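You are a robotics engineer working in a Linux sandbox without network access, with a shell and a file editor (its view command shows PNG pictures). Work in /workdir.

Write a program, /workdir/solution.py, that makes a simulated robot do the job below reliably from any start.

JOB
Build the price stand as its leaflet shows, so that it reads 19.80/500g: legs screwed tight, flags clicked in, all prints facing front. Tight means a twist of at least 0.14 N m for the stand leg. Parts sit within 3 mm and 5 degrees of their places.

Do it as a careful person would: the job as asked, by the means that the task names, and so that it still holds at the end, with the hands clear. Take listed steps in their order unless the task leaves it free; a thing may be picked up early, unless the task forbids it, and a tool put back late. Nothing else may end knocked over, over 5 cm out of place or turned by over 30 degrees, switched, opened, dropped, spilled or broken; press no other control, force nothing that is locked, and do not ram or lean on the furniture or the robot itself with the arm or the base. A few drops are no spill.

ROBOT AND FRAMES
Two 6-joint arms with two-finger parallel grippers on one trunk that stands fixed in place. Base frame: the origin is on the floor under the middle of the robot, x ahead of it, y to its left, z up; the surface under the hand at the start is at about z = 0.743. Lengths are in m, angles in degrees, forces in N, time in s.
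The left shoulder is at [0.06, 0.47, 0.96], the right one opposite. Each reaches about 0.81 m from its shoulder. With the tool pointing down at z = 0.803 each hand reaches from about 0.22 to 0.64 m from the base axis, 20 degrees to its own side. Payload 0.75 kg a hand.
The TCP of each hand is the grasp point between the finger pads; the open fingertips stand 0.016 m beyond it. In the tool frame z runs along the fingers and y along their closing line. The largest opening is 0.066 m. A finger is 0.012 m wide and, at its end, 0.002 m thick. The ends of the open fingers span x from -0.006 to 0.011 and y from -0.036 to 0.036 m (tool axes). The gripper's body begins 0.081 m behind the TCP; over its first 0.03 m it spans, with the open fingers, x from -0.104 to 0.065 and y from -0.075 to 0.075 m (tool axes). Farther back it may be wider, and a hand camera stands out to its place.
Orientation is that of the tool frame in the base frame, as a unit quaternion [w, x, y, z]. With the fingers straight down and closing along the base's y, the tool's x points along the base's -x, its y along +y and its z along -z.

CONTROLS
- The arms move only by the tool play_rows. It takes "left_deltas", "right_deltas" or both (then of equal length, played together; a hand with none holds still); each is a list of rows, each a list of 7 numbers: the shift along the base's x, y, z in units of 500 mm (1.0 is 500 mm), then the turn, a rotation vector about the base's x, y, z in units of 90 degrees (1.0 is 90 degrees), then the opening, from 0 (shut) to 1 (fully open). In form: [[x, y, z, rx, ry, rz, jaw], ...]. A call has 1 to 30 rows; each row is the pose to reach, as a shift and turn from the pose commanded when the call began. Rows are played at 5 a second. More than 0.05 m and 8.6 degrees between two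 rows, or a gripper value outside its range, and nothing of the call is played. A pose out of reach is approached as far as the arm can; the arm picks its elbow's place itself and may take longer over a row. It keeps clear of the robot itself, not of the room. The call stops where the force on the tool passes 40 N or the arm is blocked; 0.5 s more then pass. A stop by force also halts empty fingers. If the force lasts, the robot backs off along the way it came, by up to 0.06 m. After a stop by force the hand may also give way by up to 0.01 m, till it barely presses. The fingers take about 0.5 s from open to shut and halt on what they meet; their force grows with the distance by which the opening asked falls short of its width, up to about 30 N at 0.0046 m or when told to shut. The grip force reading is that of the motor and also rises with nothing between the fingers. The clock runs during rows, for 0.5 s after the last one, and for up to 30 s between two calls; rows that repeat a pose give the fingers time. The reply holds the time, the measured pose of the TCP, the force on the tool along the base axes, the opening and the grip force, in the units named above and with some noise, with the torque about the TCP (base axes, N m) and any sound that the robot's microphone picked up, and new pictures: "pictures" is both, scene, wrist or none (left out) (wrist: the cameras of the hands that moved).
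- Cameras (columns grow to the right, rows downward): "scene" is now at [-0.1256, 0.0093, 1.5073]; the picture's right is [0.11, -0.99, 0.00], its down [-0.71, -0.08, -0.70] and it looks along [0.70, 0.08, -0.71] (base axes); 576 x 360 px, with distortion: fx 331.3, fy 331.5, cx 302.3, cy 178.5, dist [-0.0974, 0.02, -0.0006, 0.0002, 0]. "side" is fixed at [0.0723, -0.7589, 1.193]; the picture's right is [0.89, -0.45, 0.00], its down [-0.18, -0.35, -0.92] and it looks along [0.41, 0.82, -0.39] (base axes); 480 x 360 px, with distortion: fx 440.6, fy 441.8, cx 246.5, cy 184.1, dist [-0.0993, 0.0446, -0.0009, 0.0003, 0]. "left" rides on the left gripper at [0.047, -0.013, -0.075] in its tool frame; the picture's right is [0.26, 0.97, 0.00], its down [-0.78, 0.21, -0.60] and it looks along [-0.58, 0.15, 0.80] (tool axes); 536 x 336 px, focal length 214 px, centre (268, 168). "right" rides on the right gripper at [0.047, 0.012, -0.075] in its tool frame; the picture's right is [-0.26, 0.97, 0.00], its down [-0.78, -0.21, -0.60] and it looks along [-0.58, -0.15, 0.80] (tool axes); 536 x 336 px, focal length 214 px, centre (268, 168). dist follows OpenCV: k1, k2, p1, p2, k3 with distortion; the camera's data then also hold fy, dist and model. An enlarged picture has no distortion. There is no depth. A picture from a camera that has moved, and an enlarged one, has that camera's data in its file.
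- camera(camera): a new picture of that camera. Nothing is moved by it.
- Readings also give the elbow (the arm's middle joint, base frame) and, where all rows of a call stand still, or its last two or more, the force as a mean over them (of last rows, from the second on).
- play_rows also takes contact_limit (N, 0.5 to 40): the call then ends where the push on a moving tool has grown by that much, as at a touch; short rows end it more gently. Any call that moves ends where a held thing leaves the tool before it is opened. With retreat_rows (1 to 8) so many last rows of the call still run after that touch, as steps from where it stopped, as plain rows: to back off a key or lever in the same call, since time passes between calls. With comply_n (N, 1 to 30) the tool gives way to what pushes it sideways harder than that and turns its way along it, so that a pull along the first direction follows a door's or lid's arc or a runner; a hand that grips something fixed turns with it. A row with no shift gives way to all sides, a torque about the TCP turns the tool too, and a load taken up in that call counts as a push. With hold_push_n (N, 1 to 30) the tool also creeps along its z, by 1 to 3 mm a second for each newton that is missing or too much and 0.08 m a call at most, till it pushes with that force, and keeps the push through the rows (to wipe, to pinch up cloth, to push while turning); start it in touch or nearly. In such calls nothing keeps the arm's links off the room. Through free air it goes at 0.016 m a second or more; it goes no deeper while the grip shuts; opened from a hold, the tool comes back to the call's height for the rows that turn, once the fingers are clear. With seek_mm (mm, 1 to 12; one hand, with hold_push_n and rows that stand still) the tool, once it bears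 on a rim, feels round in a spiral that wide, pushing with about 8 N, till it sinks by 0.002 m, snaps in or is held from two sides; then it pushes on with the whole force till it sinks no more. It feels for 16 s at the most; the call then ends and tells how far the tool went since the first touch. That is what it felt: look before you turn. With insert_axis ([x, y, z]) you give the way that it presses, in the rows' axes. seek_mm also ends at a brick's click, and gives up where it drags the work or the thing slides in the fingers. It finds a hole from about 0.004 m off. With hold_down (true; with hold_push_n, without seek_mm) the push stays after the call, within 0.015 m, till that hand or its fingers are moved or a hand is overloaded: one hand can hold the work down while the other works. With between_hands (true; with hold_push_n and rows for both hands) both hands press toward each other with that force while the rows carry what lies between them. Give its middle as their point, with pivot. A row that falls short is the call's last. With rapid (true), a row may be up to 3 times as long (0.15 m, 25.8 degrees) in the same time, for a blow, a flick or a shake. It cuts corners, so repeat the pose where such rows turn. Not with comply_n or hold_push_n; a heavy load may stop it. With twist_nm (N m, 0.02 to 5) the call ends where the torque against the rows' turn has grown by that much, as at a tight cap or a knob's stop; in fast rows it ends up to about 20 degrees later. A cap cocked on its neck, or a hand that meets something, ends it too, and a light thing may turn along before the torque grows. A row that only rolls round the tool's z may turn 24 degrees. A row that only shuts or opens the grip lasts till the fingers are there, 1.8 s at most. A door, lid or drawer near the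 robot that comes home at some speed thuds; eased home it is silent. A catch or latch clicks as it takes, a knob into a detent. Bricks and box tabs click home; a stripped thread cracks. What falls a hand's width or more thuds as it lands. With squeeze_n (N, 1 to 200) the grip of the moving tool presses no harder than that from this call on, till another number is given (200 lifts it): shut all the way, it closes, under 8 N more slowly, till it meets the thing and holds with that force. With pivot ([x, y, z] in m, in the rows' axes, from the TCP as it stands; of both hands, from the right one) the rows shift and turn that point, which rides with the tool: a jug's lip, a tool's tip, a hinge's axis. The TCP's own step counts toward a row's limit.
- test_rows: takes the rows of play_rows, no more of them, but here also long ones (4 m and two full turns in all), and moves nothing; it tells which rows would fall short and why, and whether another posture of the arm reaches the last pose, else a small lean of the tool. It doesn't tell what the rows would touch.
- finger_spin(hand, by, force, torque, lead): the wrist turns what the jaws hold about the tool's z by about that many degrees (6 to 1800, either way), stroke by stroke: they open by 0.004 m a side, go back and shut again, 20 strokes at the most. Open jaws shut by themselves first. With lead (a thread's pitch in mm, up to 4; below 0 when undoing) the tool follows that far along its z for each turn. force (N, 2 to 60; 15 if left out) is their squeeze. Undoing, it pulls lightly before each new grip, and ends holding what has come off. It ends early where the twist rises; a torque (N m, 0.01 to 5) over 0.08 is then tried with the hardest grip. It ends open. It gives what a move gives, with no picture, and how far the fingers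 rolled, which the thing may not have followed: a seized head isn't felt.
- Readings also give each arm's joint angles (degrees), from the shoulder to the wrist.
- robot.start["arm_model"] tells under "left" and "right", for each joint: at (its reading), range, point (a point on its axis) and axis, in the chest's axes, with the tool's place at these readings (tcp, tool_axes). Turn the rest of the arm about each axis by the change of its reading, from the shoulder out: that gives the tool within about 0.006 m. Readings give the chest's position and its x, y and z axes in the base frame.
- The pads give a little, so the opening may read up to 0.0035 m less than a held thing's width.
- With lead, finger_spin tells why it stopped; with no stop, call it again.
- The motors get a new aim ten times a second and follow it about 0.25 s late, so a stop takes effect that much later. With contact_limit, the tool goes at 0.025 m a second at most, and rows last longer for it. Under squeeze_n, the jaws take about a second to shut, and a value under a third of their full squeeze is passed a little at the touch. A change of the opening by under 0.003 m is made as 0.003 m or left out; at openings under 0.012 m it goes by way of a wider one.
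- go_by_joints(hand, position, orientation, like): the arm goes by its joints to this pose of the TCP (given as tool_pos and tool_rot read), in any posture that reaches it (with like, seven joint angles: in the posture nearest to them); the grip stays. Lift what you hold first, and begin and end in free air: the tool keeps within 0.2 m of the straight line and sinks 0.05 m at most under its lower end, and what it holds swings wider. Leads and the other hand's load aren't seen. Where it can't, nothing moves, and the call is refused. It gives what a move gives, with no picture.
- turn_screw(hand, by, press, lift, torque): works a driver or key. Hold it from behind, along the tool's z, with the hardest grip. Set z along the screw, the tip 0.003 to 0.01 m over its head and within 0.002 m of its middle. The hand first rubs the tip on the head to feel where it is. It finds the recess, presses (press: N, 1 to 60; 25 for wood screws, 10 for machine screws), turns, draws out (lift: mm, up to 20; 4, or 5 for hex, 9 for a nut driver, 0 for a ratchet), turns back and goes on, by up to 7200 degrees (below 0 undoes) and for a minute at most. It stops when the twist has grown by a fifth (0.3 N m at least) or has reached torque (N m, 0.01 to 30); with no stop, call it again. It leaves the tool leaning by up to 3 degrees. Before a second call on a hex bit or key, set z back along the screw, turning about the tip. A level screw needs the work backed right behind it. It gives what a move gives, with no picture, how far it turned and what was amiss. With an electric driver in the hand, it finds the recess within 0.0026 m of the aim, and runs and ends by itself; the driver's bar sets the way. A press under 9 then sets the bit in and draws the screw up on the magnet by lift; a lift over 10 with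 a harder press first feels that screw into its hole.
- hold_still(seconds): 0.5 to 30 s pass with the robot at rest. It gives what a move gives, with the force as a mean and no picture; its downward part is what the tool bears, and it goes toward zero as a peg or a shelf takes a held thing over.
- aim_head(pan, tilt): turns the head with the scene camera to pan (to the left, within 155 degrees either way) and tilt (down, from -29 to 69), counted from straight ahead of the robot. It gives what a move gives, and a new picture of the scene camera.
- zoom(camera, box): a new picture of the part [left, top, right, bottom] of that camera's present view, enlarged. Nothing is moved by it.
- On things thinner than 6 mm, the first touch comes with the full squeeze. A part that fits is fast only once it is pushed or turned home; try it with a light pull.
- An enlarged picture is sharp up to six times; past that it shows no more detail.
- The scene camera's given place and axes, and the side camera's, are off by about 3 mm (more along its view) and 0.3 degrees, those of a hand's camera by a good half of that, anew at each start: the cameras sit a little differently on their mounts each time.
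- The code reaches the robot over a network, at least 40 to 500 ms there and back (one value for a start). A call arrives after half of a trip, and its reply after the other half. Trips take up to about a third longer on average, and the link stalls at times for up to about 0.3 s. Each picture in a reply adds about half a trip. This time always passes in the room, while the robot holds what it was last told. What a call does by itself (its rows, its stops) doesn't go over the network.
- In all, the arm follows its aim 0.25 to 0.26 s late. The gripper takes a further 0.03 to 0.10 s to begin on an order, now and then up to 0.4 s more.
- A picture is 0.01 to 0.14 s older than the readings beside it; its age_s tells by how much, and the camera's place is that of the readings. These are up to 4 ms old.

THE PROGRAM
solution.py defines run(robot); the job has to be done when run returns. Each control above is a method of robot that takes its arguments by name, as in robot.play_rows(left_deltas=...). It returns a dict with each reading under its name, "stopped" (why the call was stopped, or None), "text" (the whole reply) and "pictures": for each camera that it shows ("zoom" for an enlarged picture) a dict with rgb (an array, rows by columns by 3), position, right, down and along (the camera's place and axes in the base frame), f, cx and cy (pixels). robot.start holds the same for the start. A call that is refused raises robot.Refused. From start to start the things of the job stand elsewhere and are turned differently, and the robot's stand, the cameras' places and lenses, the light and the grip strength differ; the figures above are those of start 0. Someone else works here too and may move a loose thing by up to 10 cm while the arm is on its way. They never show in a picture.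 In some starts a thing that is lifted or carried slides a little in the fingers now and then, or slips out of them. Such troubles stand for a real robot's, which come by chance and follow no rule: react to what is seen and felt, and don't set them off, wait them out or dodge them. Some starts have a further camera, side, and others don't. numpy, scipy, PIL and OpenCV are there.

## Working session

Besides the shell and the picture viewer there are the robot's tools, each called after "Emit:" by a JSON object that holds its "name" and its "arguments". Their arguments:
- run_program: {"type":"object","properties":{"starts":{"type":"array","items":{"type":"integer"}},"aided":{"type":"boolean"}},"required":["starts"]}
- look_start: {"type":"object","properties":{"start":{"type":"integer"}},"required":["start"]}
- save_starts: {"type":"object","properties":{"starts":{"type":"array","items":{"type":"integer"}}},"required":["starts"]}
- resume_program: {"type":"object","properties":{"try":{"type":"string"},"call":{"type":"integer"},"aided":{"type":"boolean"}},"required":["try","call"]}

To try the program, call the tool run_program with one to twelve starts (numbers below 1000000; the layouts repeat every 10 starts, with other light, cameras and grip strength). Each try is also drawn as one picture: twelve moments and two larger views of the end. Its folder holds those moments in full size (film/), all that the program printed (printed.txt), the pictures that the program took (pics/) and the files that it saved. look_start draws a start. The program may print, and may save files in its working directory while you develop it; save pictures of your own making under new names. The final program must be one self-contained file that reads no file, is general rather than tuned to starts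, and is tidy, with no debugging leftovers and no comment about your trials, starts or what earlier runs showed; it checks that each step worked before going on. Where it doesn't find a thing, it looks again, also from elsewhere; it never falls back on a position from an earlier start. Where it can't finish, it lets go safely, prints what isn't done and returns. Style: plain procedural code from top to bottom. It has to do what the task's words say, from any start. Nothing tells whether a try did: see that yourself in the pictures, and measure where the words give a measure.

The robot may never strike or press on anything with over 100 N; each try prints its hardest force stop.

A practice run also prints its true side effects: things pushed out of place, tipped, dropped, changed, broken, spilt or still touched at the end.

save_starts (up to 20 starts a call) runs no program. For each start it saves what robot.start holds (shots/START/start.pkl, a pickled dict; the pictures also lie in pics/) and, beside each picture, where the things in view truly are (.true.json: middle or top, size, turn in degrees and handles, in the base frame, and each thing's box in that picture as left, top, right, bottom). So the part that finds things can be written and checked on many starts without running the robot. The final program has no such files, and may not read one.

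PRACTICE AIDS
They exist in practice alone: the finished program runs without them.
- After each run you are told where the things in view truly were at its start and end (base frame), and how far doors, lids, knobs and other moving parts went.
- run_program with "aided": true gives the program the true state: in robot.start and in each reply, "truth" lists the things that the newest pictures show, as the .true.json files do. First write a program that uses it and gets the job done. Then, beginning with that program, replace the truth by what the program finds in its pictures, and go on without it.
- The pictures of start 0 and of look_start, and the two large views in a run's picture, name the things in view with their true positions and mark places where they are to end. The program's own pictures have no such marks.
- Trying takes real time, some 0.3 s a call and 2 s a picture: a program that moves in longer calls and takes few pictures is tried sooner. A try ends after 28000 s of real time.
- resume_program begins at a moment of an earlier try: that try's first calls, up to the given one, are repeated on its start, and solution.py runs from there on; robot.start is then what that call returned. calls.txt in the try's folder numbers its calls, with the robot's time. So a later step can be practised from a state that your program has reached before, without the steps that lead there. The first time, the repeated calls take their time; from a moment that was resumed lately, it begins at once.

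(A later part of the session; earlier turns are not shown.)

Emit:
{"name": "run_program", "arguments": {"starts": [130,131,132,133,134,135,136,138]}}

```text
start 130: the program ran to its end; ended at 1679 s after 1018 calls; force stops 0; side effects: none; picture: runs/026_start130/film.png
truly, at the start (base frame, m): tile rail middle [0.535, -0.01, 0.768], turned -90.0 degrees; yuan tile middle [0.656, -0.183, 0.748], turned -71.0 degrees; number one tile middle [0.309, -0.016, 0.779], turned 176.0 degrees; number nine tile middle [0.382, -0.298, 0.771], turned -136.0 degrees; point tile middle [0.571, -0.235, 0.78], turned -90.0 degrees; number eight tile middle [0.599, 0.136, 0.779], turned -174.0 degrees; number zero tile middle [0.625, -0.064, 0.771], turned -108.0 degrees; weight tile middle [0.455, 0.215, 0.78], turned -90.0 degrees; red name card middle [0.595, -0.01, 0.814], turned -90.0 degrees; stand leg middle [0.354, 0.127, 0.762], turned -173.0 degrees; stand leg middle [0.355, -0.165, 0.782], turned -90.0 degrees; orange star flag middle [0.33, 0.05, 0.832], turned -90.0 degrees; green round flag middle [0.33, -0.07, 0.831], turned -90.0 degrees; number three tile middle [0.397, 0.215, 0.78], turned -90.0 degrees; number five tile middle [0.339, -0.235, 0.78], turned -90.0 degrees; stand foot middle [0.43, -0.01, 0.763], turned -90.0 degrees
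truly, at the end (base frame, m): tile rail middle [0.432, -0.011, 0.83], turned -90.0 degrees; yuan tile middle [0.424, 0.091, 0.861], turned -90.0 degrees; number one tile middle [0.423, 0.057, 0.861], turned -89.0 degrees; number nine tile middle [0.423, 0.023, 0.861], turned -90.0 degrees; point tile middle [0.423, -0.003, 0.861], turned -90.0 degrees; number eight tile middle [0.423, -0.031, 0.861], turned -90.0 degrees; number zero tile middle [0.423, -0.065, 0.861], turned -90.0 degrees; weight tile middle [0.423, -0.106, 0.861], turned -90.0 degrees; red name card middle [0.447, -0.011, 0.895], turned -90.0 degrees; stand leg middle [0.432, 0.07, 0.795], turned 71.0 degrees; stand leg middle [0.432, -0.09, 0.795], turned 104.0 degrees; orange star flag middle [0.433, 0.125, 0.913], turned -94.0 degrees; green round flag middle [0.432, -0.147, 0.912], turned -90.0 degrees; clear divider middle [0.39, -0.436, 0.79], turned 0.0 degrees; clear divider middle [0.39, -0.398, 0.79], turned 0.0 degrees; clear divider middle [0.39, -0.474, 0.79], turned 0.0 degrees

start 131: the program ran to its end; ended at 1699 s after 1003 calls; force stops 0; side effects: none; picture: runs/026_start131/film.png
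truly, at the start (base frame, m): tile rail middle [0.535, -0.01, 0.768], turned -90.0 degrees; yuan tile middle [0.414, -0.189, 0.779], turned 123.0 degrees; number one tile middle [0.659, 0.212, 0.748], turned -84.0 degrees; number nine tile middle [0.527, -0.188, 0.779], turned -118.0 degrees; point tile middle [0.571, -0.235, 0.78], turned -90.0 degrees; number eight tile middle [0.471, 0.266, 0.771], turned -22.0 degrees; number zero tile middle [0.308, -0.139, 0.779], turned -67.0 degrees; weight tile middle [0.455, 0.215, 0.78], turned -90.0 degrees; red name card middle [0.595, -0.01, 0.814], turned -90.0 degrees; stand leg middle [0.359, 0.123, 0.762], turned -84.0 degrees; stand leg middle [0.369, -0.157, 0.762], turned -70.0 degrees; orange star flag middle [0.33, 0.05, 0.832], turned -90.0 degrees; green round flag middle [0.33, -0.07, 0.831], turned -90.0 degrees; number five tile middle [0.339, -0.235, 0.78], turned -90.0 degrees; number three tile middle [0.397, 0.215, 0.78], turned -90.0 degrees; clear divider middle [0.39, -0.36, 0.79], turned 0.0 degrees
truly, at the end (base frame, m): tile rail middle [0.431, -0.011, 0.83], turned -90.0 degrees; yuan tile middle [0.422, 0.091, 0.861], turned -90.0 degrees; number one tile middle [0.422, 0.058, 0.861], turned -91.0 degrees; number nine tile middle [0.422, 0.024, 0.861], turned -91.0 degrees; point tile middle [0.422, -0.004, 0.861], turned -90.0 degrees; number eight tile middle [0.422, -0.03, 0.861], turned -90.0 degrees; number zero tile middle [0.421, -0.064, 0.861], turned -91.0 degrees; weight tile middle [0.421, -0.105, 0.861], turned -90.0 degrees; red name card middle [0.442, -0.01, 0.895], turned -90.0 degrees; stand leg middle [0.432, 0.07, 0.795], turned 44.0 degrees; stand leg middle [0.43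, -0.09, 0.795], turned -82.0 degrees; orange star flag middle [0.432, 0.125, 0.913], turned -90.0 degrees; green round flag middle [0.43, -0.147, 0.911], turned -91.0 degrees; clear divider middle [0.39, -0.436, 0.79], turned 0.0 degrees; clear divider middle [0.39, -0.398, 0.79], turned 0.0 degrees; clear divider middle [0.39, -0.474, 0.79], turned 0.0 degrees

start 132: the program ran to its end; ended at 3224 s after 2206 calls; force stops 0; side effects: none; picture: runs/026_start132/film.png
truly, at the start (base frame, m): tile rail middle [0.535, 0.04, 0.768], turned -90.0 degrees; yuan tile middle [0.403, -0.245, 0.771], turned 63.0 degrees; number one tile middle [0.583, 0.203, 0.779], turned -119.0 degrees; number nine tile middle [0.417, -0.125, 0.779], turned -20.0 degrees; point tile middle [0.571, -0.185, 0.78], turned -90.0 degrees; number eight tile middle [0.279, -0.034, 0.768], turned 90.0 degrees; number zero tile middle [0.473, -0.24, 0.771], turned -164.0 degrees; weight tile middle [0.455, 0.265, 0.78], turned -90.0 degrees; red name card middle [0.595, 0.04, 0.814], turned -90.0 degrees; stand leg middle [0.329, 0.177, 0.762], turned -153.0 degrees; stand leg middle [0.344, -0.127, 0.762], turned -84.0 degrees; orange star flag middle [0.33, 0.1, 0.832], turned -90.0 degrees; green round flag middle [0.33, -0.02, 0.831], turned -90.0 degrees; number five tile middle [0.339, -0.185, 0.78], turned -90.0 degrees; clear divider middle [0.39, -0.31, 0.79], turned 0.0 degrees; clear divider middle [0.39, -0.348, 0.79], turned 0.0 degrees
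truly, at the end (base frame, m): tile rail middle [0.418, 0.011, 0.82], turned -100.0 degrees; yuan tile middle [0.314, 0.157, 0.779], turned -147.0 degrees; number one tile middle [0.42, 0.074, 0.861], turned -100.0 degrees; number nine tile middle [0.414, 0.041, 0.856], turned -100.0 degrees; point tile middle [0.409, 0.016, 0.852], turned -100.0 degrees; number eight tile middle [0.404, -0.011, 0.848], turned -100.0 degrees; number zero tile middle [0.398, -0.044, 0.843], turned -100.0 degrees; weight tile middle [0.39, -0.084, 0.837], turned -100.0 degrees; red name card middle [0.423, 0.0, 0.884], turned -100.0 degrees; stand leg middle [0.432, 0.091, 0.795], turned 47.0 degrees; stand leg middle [0.432, -0.069, 0.795], turned -65.0 degrees; orange star flag middle [0.331, -0.03, 0.832], turned -89.0 degrees; green round flag middle [0.39, -0.133, 0.882], turned -127.0 degrees; clear divider middle [0.39, -0.424, 0.79], turned 0.0 degrees; clear divider middle [0.39, -0.386, 0.79], turned 0.0 degrees; purple price tag middle [0.335, -0.5, 0.768], turned -90.0 degrees

start 133: the program ran to its end; ended at 1534 s after 1140 calls; force stops 0; side effects: none; picture: runs/026_start133/film.png
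truly, at the start (base frame, m): tile rail middle [0.535, -0.01, 0.768], turned -90.0 degrees; yuan tile middle [0.529, -0.32, 0.764], turned 161.0 degrees; number one tile middle [0.36, 0.278, 0.771], turned -127.0 degrees; number nine tile middle [0.303, -0.171, 0.779], turned 91.0 degrees; point tile middle [0.571, -0.235, 0.78], turned -90.0 degrees; number eight tile middle [0.251, 0.133, 0.745], turned 91.0 degrees; number zero tile middle [0.657, -0.208, 0.748], turned -79.0 degrees; weight tile middle [0.455, 0.215, 0.78], turned -90.0 degrees; red name card middle [0.595, -0.01, 0.814], turned -90.0 degrees; stand leg middle [0.355, 0.145, 0.782], turned -90.0 degrees; stand leg middle [0.355, -0.165, 0.782], turned -90.0 degrees; orange star flag middle [0.33, 0.05, 0.832], turned -90.0 degrees; green round flag middle [0.33, -0.07, 0.831], turned -90.0 degrees; number five tile middle [0.339, -0.235, 0.78], turned -90.0 degrees; clear divider middle [0.39, -0.36, 0.79], turned 0.0 degrees; number three tile middle [0.397, 0.215, 0.78], turned -90.0 degrees
truly, at the end (base frame, m): tile rail middle [0.43, -0.011, 0.83], turned -91.0 degrees; yuan tile middle [0.422, 0.091, 0.861], turned -91.0 degrees; number one tile middle [0.422, 0.057, 0.861], turned -91.0 degrees; number nine tile middle [0.421, 0.023, 0.861], turned -91.0 degrees; point tile middle [0.421, -0.004, 0.861], turned -91.0 degrees; number eight tile middle [0.421, -0.031, 0.861], turned -91.0 degrees; number zero tile middle [0.42, -0.065, 0.861], turned -91.0 degrees; weight tile middle [0.42, -0.106, 0.861], turned -91.0 degrees; red name card middle [0.441, -0.011, 0.895], turned -91.0 degrees; stand leg middle [0.431, 0.069, 0.795], turned -95.0 degrees; stand leg middle [0.429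, -0.091, 0.795], turned 110.0 degrees; orange star flag middle [0.431, 0.125, 0.913], turned -93.0 degrees; green round flag middle [0.428, -0.147, 0.911], turned -91.0 degrees; clear divider middle [0.39, -0.436, 0.79], turned 0.0 degrees; clear divider middle [0.39, -0.398, 0.79], turned 0.0 degrees; clear divider middle [0.39, -0.474, 0.79], turned 0.0 degrees

start 134: the program ran to its end; ended at 1661 s after 1004 calls; force stops 0; side effects: none; picture: runs/026_start134/film.png
truly, at the start (base frame, m): tile rail middle [0.535, 0.09, 0.768], turned -90.0 degrees; yuan tile middle [0.446, -0.072, 0.779], turned 141.0 degrees; number one tile middle [0.486, 0.245, 0.779], turned 69.0 degrees; number nine tile middle [0.603, -0.225, 0.761], turned -165.0 degrees; point tile middle [0.571, -0.135, 0.78], turned -90.0 degrees; number eight tile middle [0.371, 0.37, 0.771], turned -50.0 degrees; number zero tile middle [0.376, -0.051, 0.779], turned -173.0 degrees; weight tile middle [0.455, 0.315, 0.78], turned -90.0 degrees; red name card middle [0.595, 0.09, 0.814], turned -90.0 degrees; stand leg middle [0.355, 0.245, 0.782], turned -90.0 degrees; stand leg middle [0.373, -0.084, 0.763], turned -20.0 degrees; orange star flag middle [0.33, 0.15, 0.832], turned -90.0 degrees; green round flag middle [0.33, 0.03, 0.831], turned -90.0 degrees; number five tile middle [0.339, -0.135, 0.78], turned -90.0 degrees; stand foot middle [0.43, 0.09, 0.763], turned -90.0 degrees; number three tile middle [0.397, 0.315, 0.78], turned -90.0 degrees
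truly, at the end (base frame, m): tile rail middle [0.429, 0.091, 0.83], turned -91.0 degrees; yuan tile middle [0.421, 0.192, 0.861], turned -91.0 degrees; number one tile middle [0.421, 0.159, 0.861], turned -91.0 degrees; number nine tile middle [0.42, 0.124, 0.861], turned -91.0 degrees; point tile middle [0.42, 0.098, 0.861], turned -91.0 degrees; number eight tile middle [0.419, 0.071, 0.861], turned -91.0 degrees; number zero tile middle [0.419, 0.036, 0.861], turned -91.0 degrees; weight tile middle [0.419, -0.004, 0.861], turned -91.0 degrees; red name card middle [0.44, 0.091, 0.895], turned -91.0 degrees; stand leg middle [0.43, 0.171, 0.795], turned -33.0 degrees; stand leg middle [0.428, 0.011, 0.795], turned -90.0 degrees; orange star flag middle [0.43, 0.227, 0.913], turned -91.0 degrees; green round flag middle [0.427, -0.045, 0.911], turned -91.0 degrees; purple price tag middle [0.335, -0.45, 0.768], turned -90.0 degrees; clear divider middle [0.39, -0.374, 0.79], turned 0.0 degrees; clear divider middle [0.39, -0.336, 0.79], turned 0.0 degrees

start 135: the program ran to its end; ended at 1416 s after 979 calls; force stops 0; side effects: none; picture: runs/026_start135/film.png
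truly, at the start (base frame, m): tile rail middle [0.535, -0.11, 0.768], turned -90.0 degrees; yuan tile middle [0.504, -0.387, 0.771], turned -22.0 degrees; number one tile middle [0.578, 0.021, 0.779], turned 71.0 degrees; number nine tile middle [0.4, -0.419, 0.76], turned 14.0 degrees; point tile middle [0.571, -0.335, 0.78], turned -90.0 degrees; number eight tile middle [0.434, 0.053, 0.779], turned -72.0 degrees; number zero tile middle [0.431, -0.256, 0.779], turned 119.0 degrees; weight tile middle [0.455, 0.115, 0.78], turned -90.0 degrees; red name card middle [0.595, -0.11, 0.814], turned -90.0 degrees; stand leg middle [0.353, 0.032, 0.762], turned 161.0 degrees; stand leg middle [0.355, -0.265, 0.782], turned -90.0 degrees; orange star flag middle [0.33, -0.05, 0.832], turned -90.0 degrees; green round flag middle [0.33, -0.17, 0.831], turned -90.0 degrees; number three tile middle [0.397, 0.115, 0.78], turned -90.0 degrees; number five tile middle [0.339, -0.335, 0.78], turned -90.0 degrees; stand foot middle [0.43, -0.11, 0.763], turned -90.0 degrees
truly, at the end (base frame, m): tile rail middle [0.427, -0.111, 0.83], turned -88.0 degrees; yuan tile middle [0.416, -0.009, 0.861], turned -88.0 degrees; number one tile middle [0.416, -0.044, 0.861], turned -88.0 degrees; number nine tile middle [0.417, -0.077, 0.861], turned -88.0 degrees; point tile middle [0.418, -0.104, 0.861], turned -88.0 degrees; number eight tile middle [0.419, -0.131, 0.861], turned -88.0 degrees; number zero tile middle [0.419, -0.165, 0.861], turned -89.0 degrees; weight tile middle [0.42, -0.206, 0.861], turned -88.0 degrees; red name card middle [0.438, -0.11, 0.895], turned -88.0 degrees; stand leg middle [0.425, -0.031, 0.795], turned -59.0 degrees; stand leg middle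 [0.429, -0.191, 0.795], turned 90.0 degrees; orange star flag middle [0.424, 0.025, 0.913], turned -89.0 degrees; green round flag middle [0.431, -0.247, 0.911], turned -89.0 degrees; clear divider middle [0.39, -0.46, 0.79], turned 0.0 degrees; number five tile middle [0.339, -0.335, 0.78], turned -90.0 degrees; clear divider middle [0.39, -0.498, 0.79], turned 0.0 degrees

start 136: the program ran to its end; ended at 1336 s after 871 calls; force stops 0; side effects: none; picture: runs/026_start136/film.png
truly, at the start (base frame, m): tile rail middle [0.535, -0.01, 0.768], turned -90.0 degrees; yuan tile middle [0.311, -0.184, 0.779], turned 46.0 degrees; number one tile middle [0.604, 0.117, 0.779], turned -179.0 degrees; number nine tile middle [0.328, -0.117, 0.779], turned -4.0 degrees; point tile middle [0.571, -0.235, 0.78], turned -90.0 degrees; number eight tile middle [0.298, 0.256, 0.771], turned 52.0 degrees; number zero tile middle [0.63, -0.329, 0.745], turned 5.0 degrees; weight tile middle [0.455, 0.215, 0.78], turned -90.0 degrees; red name card middle [0.595, -0.01, 0.814], turned -90.0 degrees; stand leg middle [0.366, 0.143, 0.762], turned -135.0 degrees; stand leg middle [0.355, -0.165, 0.782], turned -90.0 degrees; orange star flag middle [0.33, 0.05, 0.832], turned -90.0 degrees; green round flag middle [0.33, -0.07, 0.831], turned -90.0 degrees; number three tile middle [0.397, 0.215, 0.78], turned -90.0 degrees; number five tile middle [0.339, -0.235, 0.78], turned -90.0 degrees; stand foot middle [0.43, -0.01, 0.763], turned -90.0 degrees
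truly, at the end (base frame, m): tile rail middle [0.424, -0.01, 0.837], turned -94.0 degrees; yuan tile middle [0.418, 0.094, 0.859], turned -94.0 degrees; number one tile middle [0.416, 0.061, 0.862], turned -94.0 degrees; number nine tile middle [0.414, 0.027, 0.864], turned -94.0 degrees; point tile middle [0.412, 0.0, 0.866], turned -94.0 degrees; number eight tile middle [0.409, -0.027, 0.868], turned -94.0 degrees; number zero tile middle [0.408, -0.06, 0.87], turned -94.0 degrees; weight tile middle [0.404, -0.101, 0.873], turned -94.0 degrees; red name card middle [0.425, -0.005, 0.902], turned -94.0 degrees; stand leg middle [0.431, 0.069, 0.795], turned 47.0 degrees; stand leg middle [0.429, -0.091, 0.795], turned -117.0 degrees; orange star flag middle [0.425, 0.132, 0.909], turned -94.0 degrees; green round flag middle [0.405, -0.139, 0.928], turned -96.0 degrees; clear divider middle [0.39, -0.436, 0.79], turned 0.0 degrees; clear divider middle [0.39, -0.398, 0.79], turned 0.0 degrees; clear divider middle [0.39, -0.474, 0.79], turned 0.0 degrees

start 138: the program ran to its end; ended at 3739 s after 1972 calls; force stops 2, the hardest at 40 N; side effects: none; picture: runs/026_start138/film.png
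truly, at the start (base frame, m): tile rail middle [0.582, 0.061, 0.768], turned 91.0 degrees; yuan tile middle [0.491, -0.185, 0.771], turned 48.0 degrees; number one tile middle [0.607, 0.268, 0.779], turned 5.0 degrees; number nine tile middle [0.417, 0.006, 0.779], turned 101.0 degrees; point tile middle [0.621, -0.135, 0.78], turned -90.0 degrees; number eight tile middle [0.348, 0.299, 0.779], turned 85.0 degrees; number zero tile middle [0.566, -0.208, 0.757], turned -120.0 degrees; weight tile middle [0.505, 0.315, 0.78], turned -90.0 degrees; red name card middle [0.645, 0.09, 0.814], turned -90.0 degrees; stand leg middle [0.404, 0.262, 0.762], turned -72.0 degrees; stand leg middle [0.405, -0.065, 0.782], turned -90.0 degrees; orange star flag middle [0.38, 0.15, 0.832], turned -90.0 degrees; green round flag middle [0.38, 0.03, 0.831], turned -90.0 degrees; number five tile middle [0.389, -0.135, 0.78], turned -90.0 degrees; clear divider middle [0.44, -0.26, 0.79], turned 0.0 degrees; number three tile middle [0.447, 0.315, 0.78], turned -90.0 degrees
truly, at the end (base frame, m): tile rail middle [0.487, 0.289, 0.789], turned -106.0 degrees; yuan tile middle [0.373, 0.228, 0.779], turned 150.0 degrees; number one tile middle [0.475, 0.361, 0.772], turned -106.0 degrees; number nine tile middle [0.465, 0.328, 0.778], turned -103.0 degrees; point tile middle [0.458, 0.304, 0.779], turned -106.0 degrees; number eight tile middle [0.451, 0.276, 0.779], turned -106.0 degrees; number zero tile middle [0.442, 0.244, 0.782], turned -106.0 degrees; weight tile middle [0.431, 0.204, 0.785], turned -106.0 degrees; red name card middle [0.425, 0.307, 0.802], turned -106.0 degrees; stand leg middle [0.483, 0.171, 0.795], turned 142.0 degrees; stand leg middle [0.479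, 0.011, 0.795], turned -45.0 degrees; orange star flag middle [0.443, 0.441, 0.776], turned -106.0 degrees; green round flag middle [0.432, 0.226, 0.794], turned 176.0 degrees; purple price tag middle [0.385, -0.45, 0.768], turned -90.0 degrees; clear divider middle [0.44, -0.374, 0.79], turned 0.0 degrees; clear divider middle [0.44, -0.336, 0.79], turned 0.0 degrees
```

```bash
cd /workdir && ls runs/ | tail -12 && wc -l src/*.py
```

```text
025_start124
025_start127
025_start128
025_start129
026_start130
026_start131
026_start132
026_start133
026_start134
026_start135
026_start136
026_start138
   361 src/p1.py
   606 src/p2.py
   277 src/p3.py
   195 src/p4.py
   420 src/p5.py
   487 src/p6.py
   228 src/p7.py
  2574 total
```

```bash
cd /workdir && for s in 132 136 138; do echo "=== $s"; grep -nE "PROGRESS|TEXT|lose|FAILED|not done|Not done" runs/026_start$s/log.txt | cut -c1-220 | tail -70; done
```

```text
=== 132
28:PROGRESS ready True 57.7
159:   TEXT 160 stopped in row 13 (left hand): the torque grew by the amount asked; the commanded pose is now the measured one
169:PROGRESS left leg True 301.5
311:   TEXT 305 stopped in row 3 (right hand): the torque grew by the amount asked; the commanded pose is now the measured one
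322:PROGRESS right leg True 558.7
391:PROGRESS rail True 607.2
502:PROGRESS yuan True 708.9
565:PROGRESS one True 744.0
627:PROGRESS nine True 789.7
687:PROGRESS point True 827.8
793:PROGRESS eight True 918.1
858:PROGRESS zero True 963.9
923:PROGRESS weight True 1011.4
985:PROGRESS card True 1045.5
1069:PROGRESS star True 1110.5
1131:PROGRESS round True 1151.0
1162:### 825 t=1167 lose star
1166:PROGRESS click False 1170.6
1191:# 831 t=1175 lose card
1196:# 835 t=1175 lose tile44
1198:# 836 t=1175 lose tile30 3
1200:# 837 t=1175 lose tile30 4
1203:# 839 t=1175 lose tile30 6
1205:# 840 t=1175 lose tile30 7
1206:PROGRESS straight True 1175.2
1258:PROGRESS rail True 1255.4
1412:##### 933 t=1414 lose tile30 4
2271:### 1728 t=2504 lose foot
2273:### 1729 t=2504 lose tile44
2477:### 1927 t=2786 lose tile30 3
2483:### 1932 t=2793 lose tile30 7
2545:### 1985 t=2870 lose tile44
2569:### 2023 t=2930 lose tile44
2594:### 2061 t=2991 lose tile44
2618:### 2095 t=3048 lose tile44
2621:PROGRESS yuan False 3048.1
2662:### 2129 t=3102 lose tile44
2684:### 2165 t=3158 lose tile44
2704:### 2199 t=3212 lose tile30 6
2714:>> 2206 Not done: yuan, one, nine, point, eight, zero, weight, card, star, round
=== 136
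28:PROGRESS ready True 62.8
121:   TEXT 128 stopped in row 13 (left hand): the torque grew by the amount asked; the commanded pose is now the measured one
128:PROGRESS left leg True 261.4
222:   TEXT 226 stopped in row 13 (right hand): the torque grew by the amount asked; the commanded pose is now the measured one
232:PROGRESS right leg True 461.3
299:PROGRESS rail True 504.7
399:PROGRESS yuan True 585.5
464:PROGRESS one True 638.7
531:PROGRESS nine True 687.0
606:PROGRESS point True 744.0
673:PROGRESS eight True 805.6
849:PROGRESS zero True 1004.1
910:PROGRESS weight True 1050.7
971:PROGRESS card True 1097.4
1042:PROGRESS star True 1148.2
1101:PROGRESS round True 1187.8
1135:   TEXT 796 heard: snap
1136:### 796 t=1212 lose star
1140:PROGRESS click False 1214.7
1164:# 801 t=1220 lose card
1168:# 804 t=1220 lose tile16
1170:# 805 t=1220 lose tile44
1173:# 807 t=1220 lose tile30 4
1175:# 808 t=1220 lose tile30 5
1178:PROGRESS straight True 1219.5
1291:PROGRESS rail False 1331.7
1311:>> 871 Not done: rail, yuan, one, nine, point, eight, zero, weight, card, star, round
=== 138
2235:   TEXT 1809 stops so far: 2, the hardest at 40 N
2238:   TEXT 1811 stops so far: 2, the hardest at 40 N
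2241:   TEXT 1814 stops so far: 2, the hardest at 40 N
2243:   TEXT 1815 stops so far: 2, the hardest at 40 N
2251:   TEXT 1817 stops so far: 2, the hardest at 40 N
2253:   TEXT 1818 stops so far: 2, the hardest at 40 N
2257:### 1821 t=3385 lose tile30 1
2258:   TEXT 1822 stops so far: 2, the hardest at 40 N
2262:   TEXT 1823 stops so far: 2, the hardest at 40 N
2266:   TEXT 1835 stops so far: 2, the hardest at 40 N
2269:   TEXT 1839 stops so far: 2, the hardest at 40 N
2271:   TEXT 1840 stops so far: 2, the hardest at 40 N
2274:   TEXT 1842 stops so far: 2, the hardest at 40 N
2276:   TEXT 1843 stops so far: 2, the hardest at 40 N
2279:   TEXT 1845 stops so far: 2, the hardest at 40 N
2281:   TEXT 1846 stops so far: 2, the hardest at 40 N
2284:   TEXT 1848 stops so far: 2, the hardest at 40 N
2286:   TEXT 1849 stops so far: 2, the hardest at 40 N
2289:   TEXT 1851 stops so far: 2, the hardest at 40 N
2292:   TEXT 1854 stops so far: 2, the hardest at 40 N
2294:   TEXT 1855 stops so far: 2, the hardest at 40 N
2302:   TEXT 1857 stops so far: 2, the hardest at 40 N
2304:   TEXT 1858 stops so far: 2, the hardest at 40 N
2305:   TEXT 1859 stops so far: 2, the hardest at 40 N
2310:   TEXT 1864 stops so far: 2, the hardest at 40 N
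2314:### 1866 t=3489 lose tile30 5
2315:   TEXT 1867 stops so far: 2, the hardest at 40 N
2319:   TEXT 1868 stops so far: 2, the hardest at 40 N
2320:   TEXT 1869 stops so far: 2, the hardest at 40 N
2323:   TEXT 1881 stops so far: 2, the hardest at 40 N
2326:   TEXT 1885 stops so far: 2, the hardest at 40 N
2328:   TEXT 1886 stops so far: 2, the hardest at 40 N
2331:   TEXT 1888 stops so far: 2, the hardest at 40 N
2333:   TEXT 1889 stops so far: 2, the hardest at 40 N
2336:   TEXT 1891 stops so far: 2, the hardest at 40 N
2338:   TEXT 1892 stops so far: 2, the hardest at 40 N
2341:   TEXT 1895 stops so far: 2, the hardest at 40 N
2343:   TEXT 1896 stops so far: 2, the hardest at 40 N
2346:   TEXT 1898 stops so far: 2, the hardest at 40 N
2349:   TEXT 1901 stops so far: 2, the hardest at 40 N
2351:   TEXT 1902 stops so far: 2, the hardest at 40 N
2356:   TEXT 1904 stops so far: 2, the hardest at 40 N
2359:   TEXT 1916 stops so far: 2, the hardest at 40 N
2362:   TEXT 1921 stops so far: 2, the hardest at 40 N
2364:   TEXT 1922 stops so far: 2, the hardest at 40 N
2367:   TEXT 1924 stops so far: 2, the hardest at 40 N
2369:   TEXT 1925 stops so far: 2, the hardest at 40 N
2372:   TEXT 1927 stops so far: 2, the hardest at 40 N
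2374:   TEXT 1928 stops so far: 2, the hardest at 40 N
2377:   TEXT 1930 stops so far: 2, the hardest at 40 N
2379:   TEXT 1931 stops so far: 2, the hardest at 40 N
2382:   TEXT 1933 stops so far: 2, the hardest at 40 N
2385:   TEXT 1936 stops so far: 2, the hardest at 40 N
2387:   TEXT 1937 stops so far: 2, the hardest at 40 N
2392:   TEXT 1939 stops so far: 2, the hardest at 40 N
2395:   TEXT 1950 stops so far: 2, the hardest at 40 N
2398:   TEXT 1954 stops so far: 2, the hardest at 40 N
2400:   TEXT 1955 stops so far: 2, the hardest at 40 N
2403:   TEXT 1957 stops so far: 2, the hardest at 40 N
2405:   TEXT 1958 stops so far: 2, the hardest at 40 N
2408:   TEXT 1960 stops so far: 2, the hardest at 40 N
2410:   TEXT 1961 stops so far: 2, the hardest at 40 N
2413:   TEXT 1963 stops so far: 2, the hardest at 40 N
2415:   TEXT 1964 stops so far: 2, the hardest at 40 N
2418:   TEXT 1966 stops so far: 2, the hardest at 40 N
2421:   TEXT 1969 stops so far: 2, the hardest at 40 N
2423:   TEXT 1970 stops so far: 2, the hardest at 40 N
2428:PROGRESS yuan False 3733.5
2447:   TEXT 1972 stops so far: 2, the hardest at 40 N
2449:>> 1972 Not done: yuan, one, nine, point, eight, zero, weight, card, star, round
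```

```bash
cd /workdir && sed -n 1095,1180p runs/026_start136/log.txt | cut -c1-240
```

```text
  move 778 right 6 miss [-0.6  0.9 -1.1] open 13.8  trim [-0.   0.6 -0.7] 
  look 779 scene board 0.95 rail 0.97 foot 0.99 card 0.82 leg_0 0.95 leg_1 0.97 tile44 0.89 tile30_3 0.92 tile30_5 0.99 tile30_6 0.90 tile30_7 0.89 tile16 0.95 *round 0.83
  look 780 right board 0.97 rail 0.99 foot 1.00 tile44 1.00 tile30_2 0.93 *round 0.58
### 780 let_go -> None cpu 0
## 780 put -> True cpu 2
# 780 fit -> True cpu 3
PROGRESS round True 1187.8
   part card rail [12.2  0.4 19.5 -0.  -0.1 -0.1]  
   part star rail [ -1.  136.   37.2   1.2  -5.4   5.5]  
   part round rail [   0.1 -136.    36.2   -0.1    0.5   -0.5]  
   part rail foot [ 0.2  0.3 62.   0.  -0.7 -0.1]  
   part foot board [-25.2  -0.8   0.    0.    0.   -0.6]  
   part tile30 0 board [116.4 225.5  29.2   0.5  -0.8   1.2]  seven
   part tile16 rail [-9.9  7.  48.2  0.   2.1 -0.1]  point
   part tile30 1 board [-57.9 225.5  29.2   0.1  -0.5   0.1]  three
   part tile44 rail [ -8.4 -95.1  48.2  -0.1   0.3  -0.2]  weight
   part tile30 2 board [-115.6 -225.6   28.9   -0.1   -0.6    0. ]  five
   part tile30 3 rail [-8.4 34.4 48.4  0.2 -0.2  0.4]  nine
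   part tile30 4 rail [ -8.6 102.1  48.3   0.3  -0.2   0.7]  yuan
   part tile30 5 rail [-8.9 68.3 48.4  0.  -0.2  0.8]  one
   part tile30 6 rail [ -8.2 -20.3  48.4  -0.   -0.3   0.1]  eight
   part tile30 7 rail [ -8.7 -53.9  48.4  -0.1  -0.1   0.1]  zero
   part leg 0 foot [ -0.1 -80.3  12.1   0.1   0.   -0.1]  
   part leg 1 foot [   0.    80.1   12.2    0.3   -0.1 -120. ]  
CHECKPOINT round 780
# 780 t=1188 click_flags
## 780 t=1188 grip star {hand=left tool=[-38.  130.  227.4 119.3 129.8   7.9] width=5}
  move 781 right 14 miss [ 0.6  1.3 -0.3] open 13.8  trim [0. 0. 0.] 
  move 782 left 13 miss [-1.8 -1.1 -1.8] open 13.8  trim [0. 0. 0.] 
  look 784 scene board 0.84 rail 0.93 foot 0.99 card 0.85 leg_0 0.98 leg_1 0.95 tile44 0.86 tile30_0 0.83 tile30_1 0.96 tile30_3 0.92 tile30_4 0.96 tile30_5 0.95 tile30_6 0.91 tile30_7 0.92 tile16 0.94 *star 0.78
  look 785 left board 0.98 rail 0.78 foot 0.99 card 0.71 tile30_0 0.90 tile30_4 0.98 *star 0.63
  move 786 left 6 miss [2.2 2.1 9.5] open 13.8  trim [0.9 0.7 1. ] 
  look 787 scene board 0.80 rail 0.76 foot 0.99 card 0.82 leg_0 1.00 leg_1 0.96 tile44 0.74 tile30_0 0.86 tile30_1 0.95 tile30_3 0.74 tile30_4 0.97 tile30_5 0.85 tile30_6 0.96 tile30_7 1.00 tile16 0.95 *star 0.72
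  look 788 left board 0.93 rail 0.47 foot 0.98 card 0.77 tile30_0 1.00 tile30_4 0.97 *star 0.34
  move 789 left 3 miss [ 7.3  6.2 19.2] open 13.8  trim [-1.1 -0.9 -3.2] 
  look 790 scene board 0.77 rail 0.32 foot 0.98 card 0.36 leg_0 0.96 leg_1 0.97 tile44 0.05 tile30_0 0.84 tile30_1 0.94 tile30_3 0.54 tile30_4 0.44 tile30_5 0.24 tile30_6 0.42 tile30_7 0.31 tile16 0.45 *star 0.72
  look 791 left board 0.98 rail 0.52 foot 0.95 card 0.55 tile30_4 0.79 *star 0.54
  move 792 left 2 miss [10.4  8.6 27.4] open 13.8  trim [-4.  -3.9 -4.9] 
  look 793 scene board 0.77 rail 0.32 foot 0.99 card 0.40 leg_0 0.98 leg_1 0.96 tile44 0.41 tile30_0 0.84 tile30_1 0.93 tile30_3 0.49 tile30_4 0.42 tile30_5 0.20 tile30_6 0.48 tile30_7 0.38 tile16 0.47 *star 0.75
  look 794 left board 0.99 rail 0.50 foot 0.98 card 0.57 tile30_4 0.36 *star 0.42
   TEXT 796 heard: snap
### 796 t=1212 lose star
  move 797 left 7 miss [0.9 1.1 0.1] open 18.1  trim [-5.2 -5.2 -5.6] 
## 797 grip -> False cpu 2
# 797 click_flags -> False cpu 2
PROGRESS click False 1214.7
   part card rail [12.2  0.3 19.4 -0.1  4.5 -0. ]  
   part star rail [  1.5 137.2  27.6  -2.9   8.9  -0.3] LOST 
   part round rail [   0.1 -136.    36.2   -0.1    0.5   -0.5]  
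   part rail foot [ 0.5  1.  67.5 -0.1 -0.6  0.8]  
   part foot board [-25.2  -0.8   0.    0.    0.   -0.6]  
   part tile30 0 board [116.4 225.6  29.2   0.6  -0.9   1.3]  seven
   part tile16 rail [-9.4  7.4 48.2 -0.7  3.1 -0.4]  point
   part tile30 1 board [-57.9 225.5  29.2   0.1  -0.5   0.1]  three
   part tile44 rail [ -8.2 -94.8  48.2  -1.    0.7  -2. ]  weight
   part tile30 2 board [-115.6 -225.6   28.9   -0.1   -0.6    0. ]  five
   part tile30 3 rail [-8.4 34.4 48.4  0.2 -0.2  0.4]  nine
   part tile30 4 rail [ -8.6 102.1  48.4   0.3  -0.2   0.7]  yuan
   part tile30 5 rail [-8.9 68.3 48.4  0.  -0.2  0.8]  one
   part tile30 6 rail [ -7.8 -19.9  48.4  -0.9   0.5  -0.3]  eight
   part tile30 7 rail [ -8.2 -53.4  48.4  -1.1   0.8  -0.3]  zero
   part leg 0 foot [ -0.1 -80.3  12.1   0.1  -0.   -0.1]  
   part leg 1 foot [   0.1   80.1   12.3    0.3   -0.1 -120. ]  
CHECKPOINT click 797
# 797 t=1215 card_lean
  look 798 scene board 0.86 rail 0.79 foot 1.00 round 0.82 leg_0 0.97 leg_1 0.96 tile44 0.44 tile30_0 0.70 tile30_3 0.57 tile30_4 0.36 tile30_5 0.28 tile30_6 0.49 tile30_7 0.74 tile16 0.46 *card 0.46
# 798 card_lean -> 0.00 cpu 1
  move 799 left 13 miss [-0.1 -0.   1.2] open 18.1  trim [0. 0. 0.] 
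  look 801 scene board 0.92 rail 0.81 foot 1.00 round 0.82 leg_0 0.96 leg_1 0.94 tile44 0.35 tile30_0 0.66 tile30_3 0.49 tile30_4 0.40 tile30_5 0.37 tile30_6 0.46 tile30_7 0.71 tile16 0.37 *card 0.35
# 801 t=1220 lose card
  look 802 scene board 0.80 rail 0.75 leg_1 0.95 tile30_0 0.76 tile30_1 0.90 tile30_3 0.40 tile30_4 0.33 tile30_5 0.26 tile30_6 0.40 tile16 0.41
  look 803 scene board 0.82 rail 0.76 foot 1.00 leg_0 0.95 tile44 0.34 tile30_3 0.75 tile30_6 0.42 tile30_7 0.63 tile16 0.35 *round 0.80
  look 804 scene board 0.74 rail 0.74 foot 0.99 round 0.74 leg_0 0.91 leg_1 0.93 tile44 0.27 tile30_0 0.61 tile30_3 0.57 tile30_4 0.28 tile30_5 0.31 tile30_6 0.61 tile30_7 0.71 *tile16 0.39
# 804 t=1220 lose tile16
  look 805 scene board 0.81 rail 0.79 foot 1.00 round 0.79 leg_0 0.90 leg_1 0.97 tile30_2 1.00 tile30_3 0.57 tile30_5 0.25 tile30_6 0.60 tile30_7 0.77 *tile44 0.33
# 805 t=1220 lose tile44
  look 806 scene board 0.76 rail 0.30 foot 0.99 round 0.85 leg_0 0.93 leg_1 0.91 tile30_0 0.80 tile30_1 0.98 tile30_4 0.25 tile30_5 0.13 tile30_6 0.59 tile30_7 0.74 *tile30_3 0.59
  look 807 scene board 0.80 rail 0.73 foot 0.99 leg_0 0.88 leg_1 0.93 tile30_0 0.76 tile30_1 0.93 tile30_3 0.56 tile30_5 0.23 tile30_6 0.63 tile30_7 0.73 *tile30_4 0.30
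# 807 t=1220 lose tile30 4
  look 808 scene board 0.76 rail 0.30 foot 0.99 leg_0 0.89 leg_1 0.93 tile30_0 0.74 tile30_1 0.92 tile30_3 0.53 tile30_6 0.56 tile30_7 0.71 *tile30_5 0.20
# 808 t=1220 lose tile30 5
  look 809 scene board 0.74 rail 0.31 foot 0.99 round 0.77 leg_0 0.87 leg_1 0.91 tile30_3 0.51 tile30_7 0.74 *tile30_6 0.61
  look 810 scene board 0.80 rail 0.30 foot 0.99 round 0.79 leg_0 0.91 leg_1 0.91 tile30_2 0.96 tile30_3 0.55 tile30_6 0.63 *tile30_7 0.71
PROGRESS straight True 1219.5
   part card rail [11.   0.  19.8  0.   0.   0. ] LOST 
   part star rail [  1.3 137.5  27.3  -2.9   8.8  -0. ] LOST 
```

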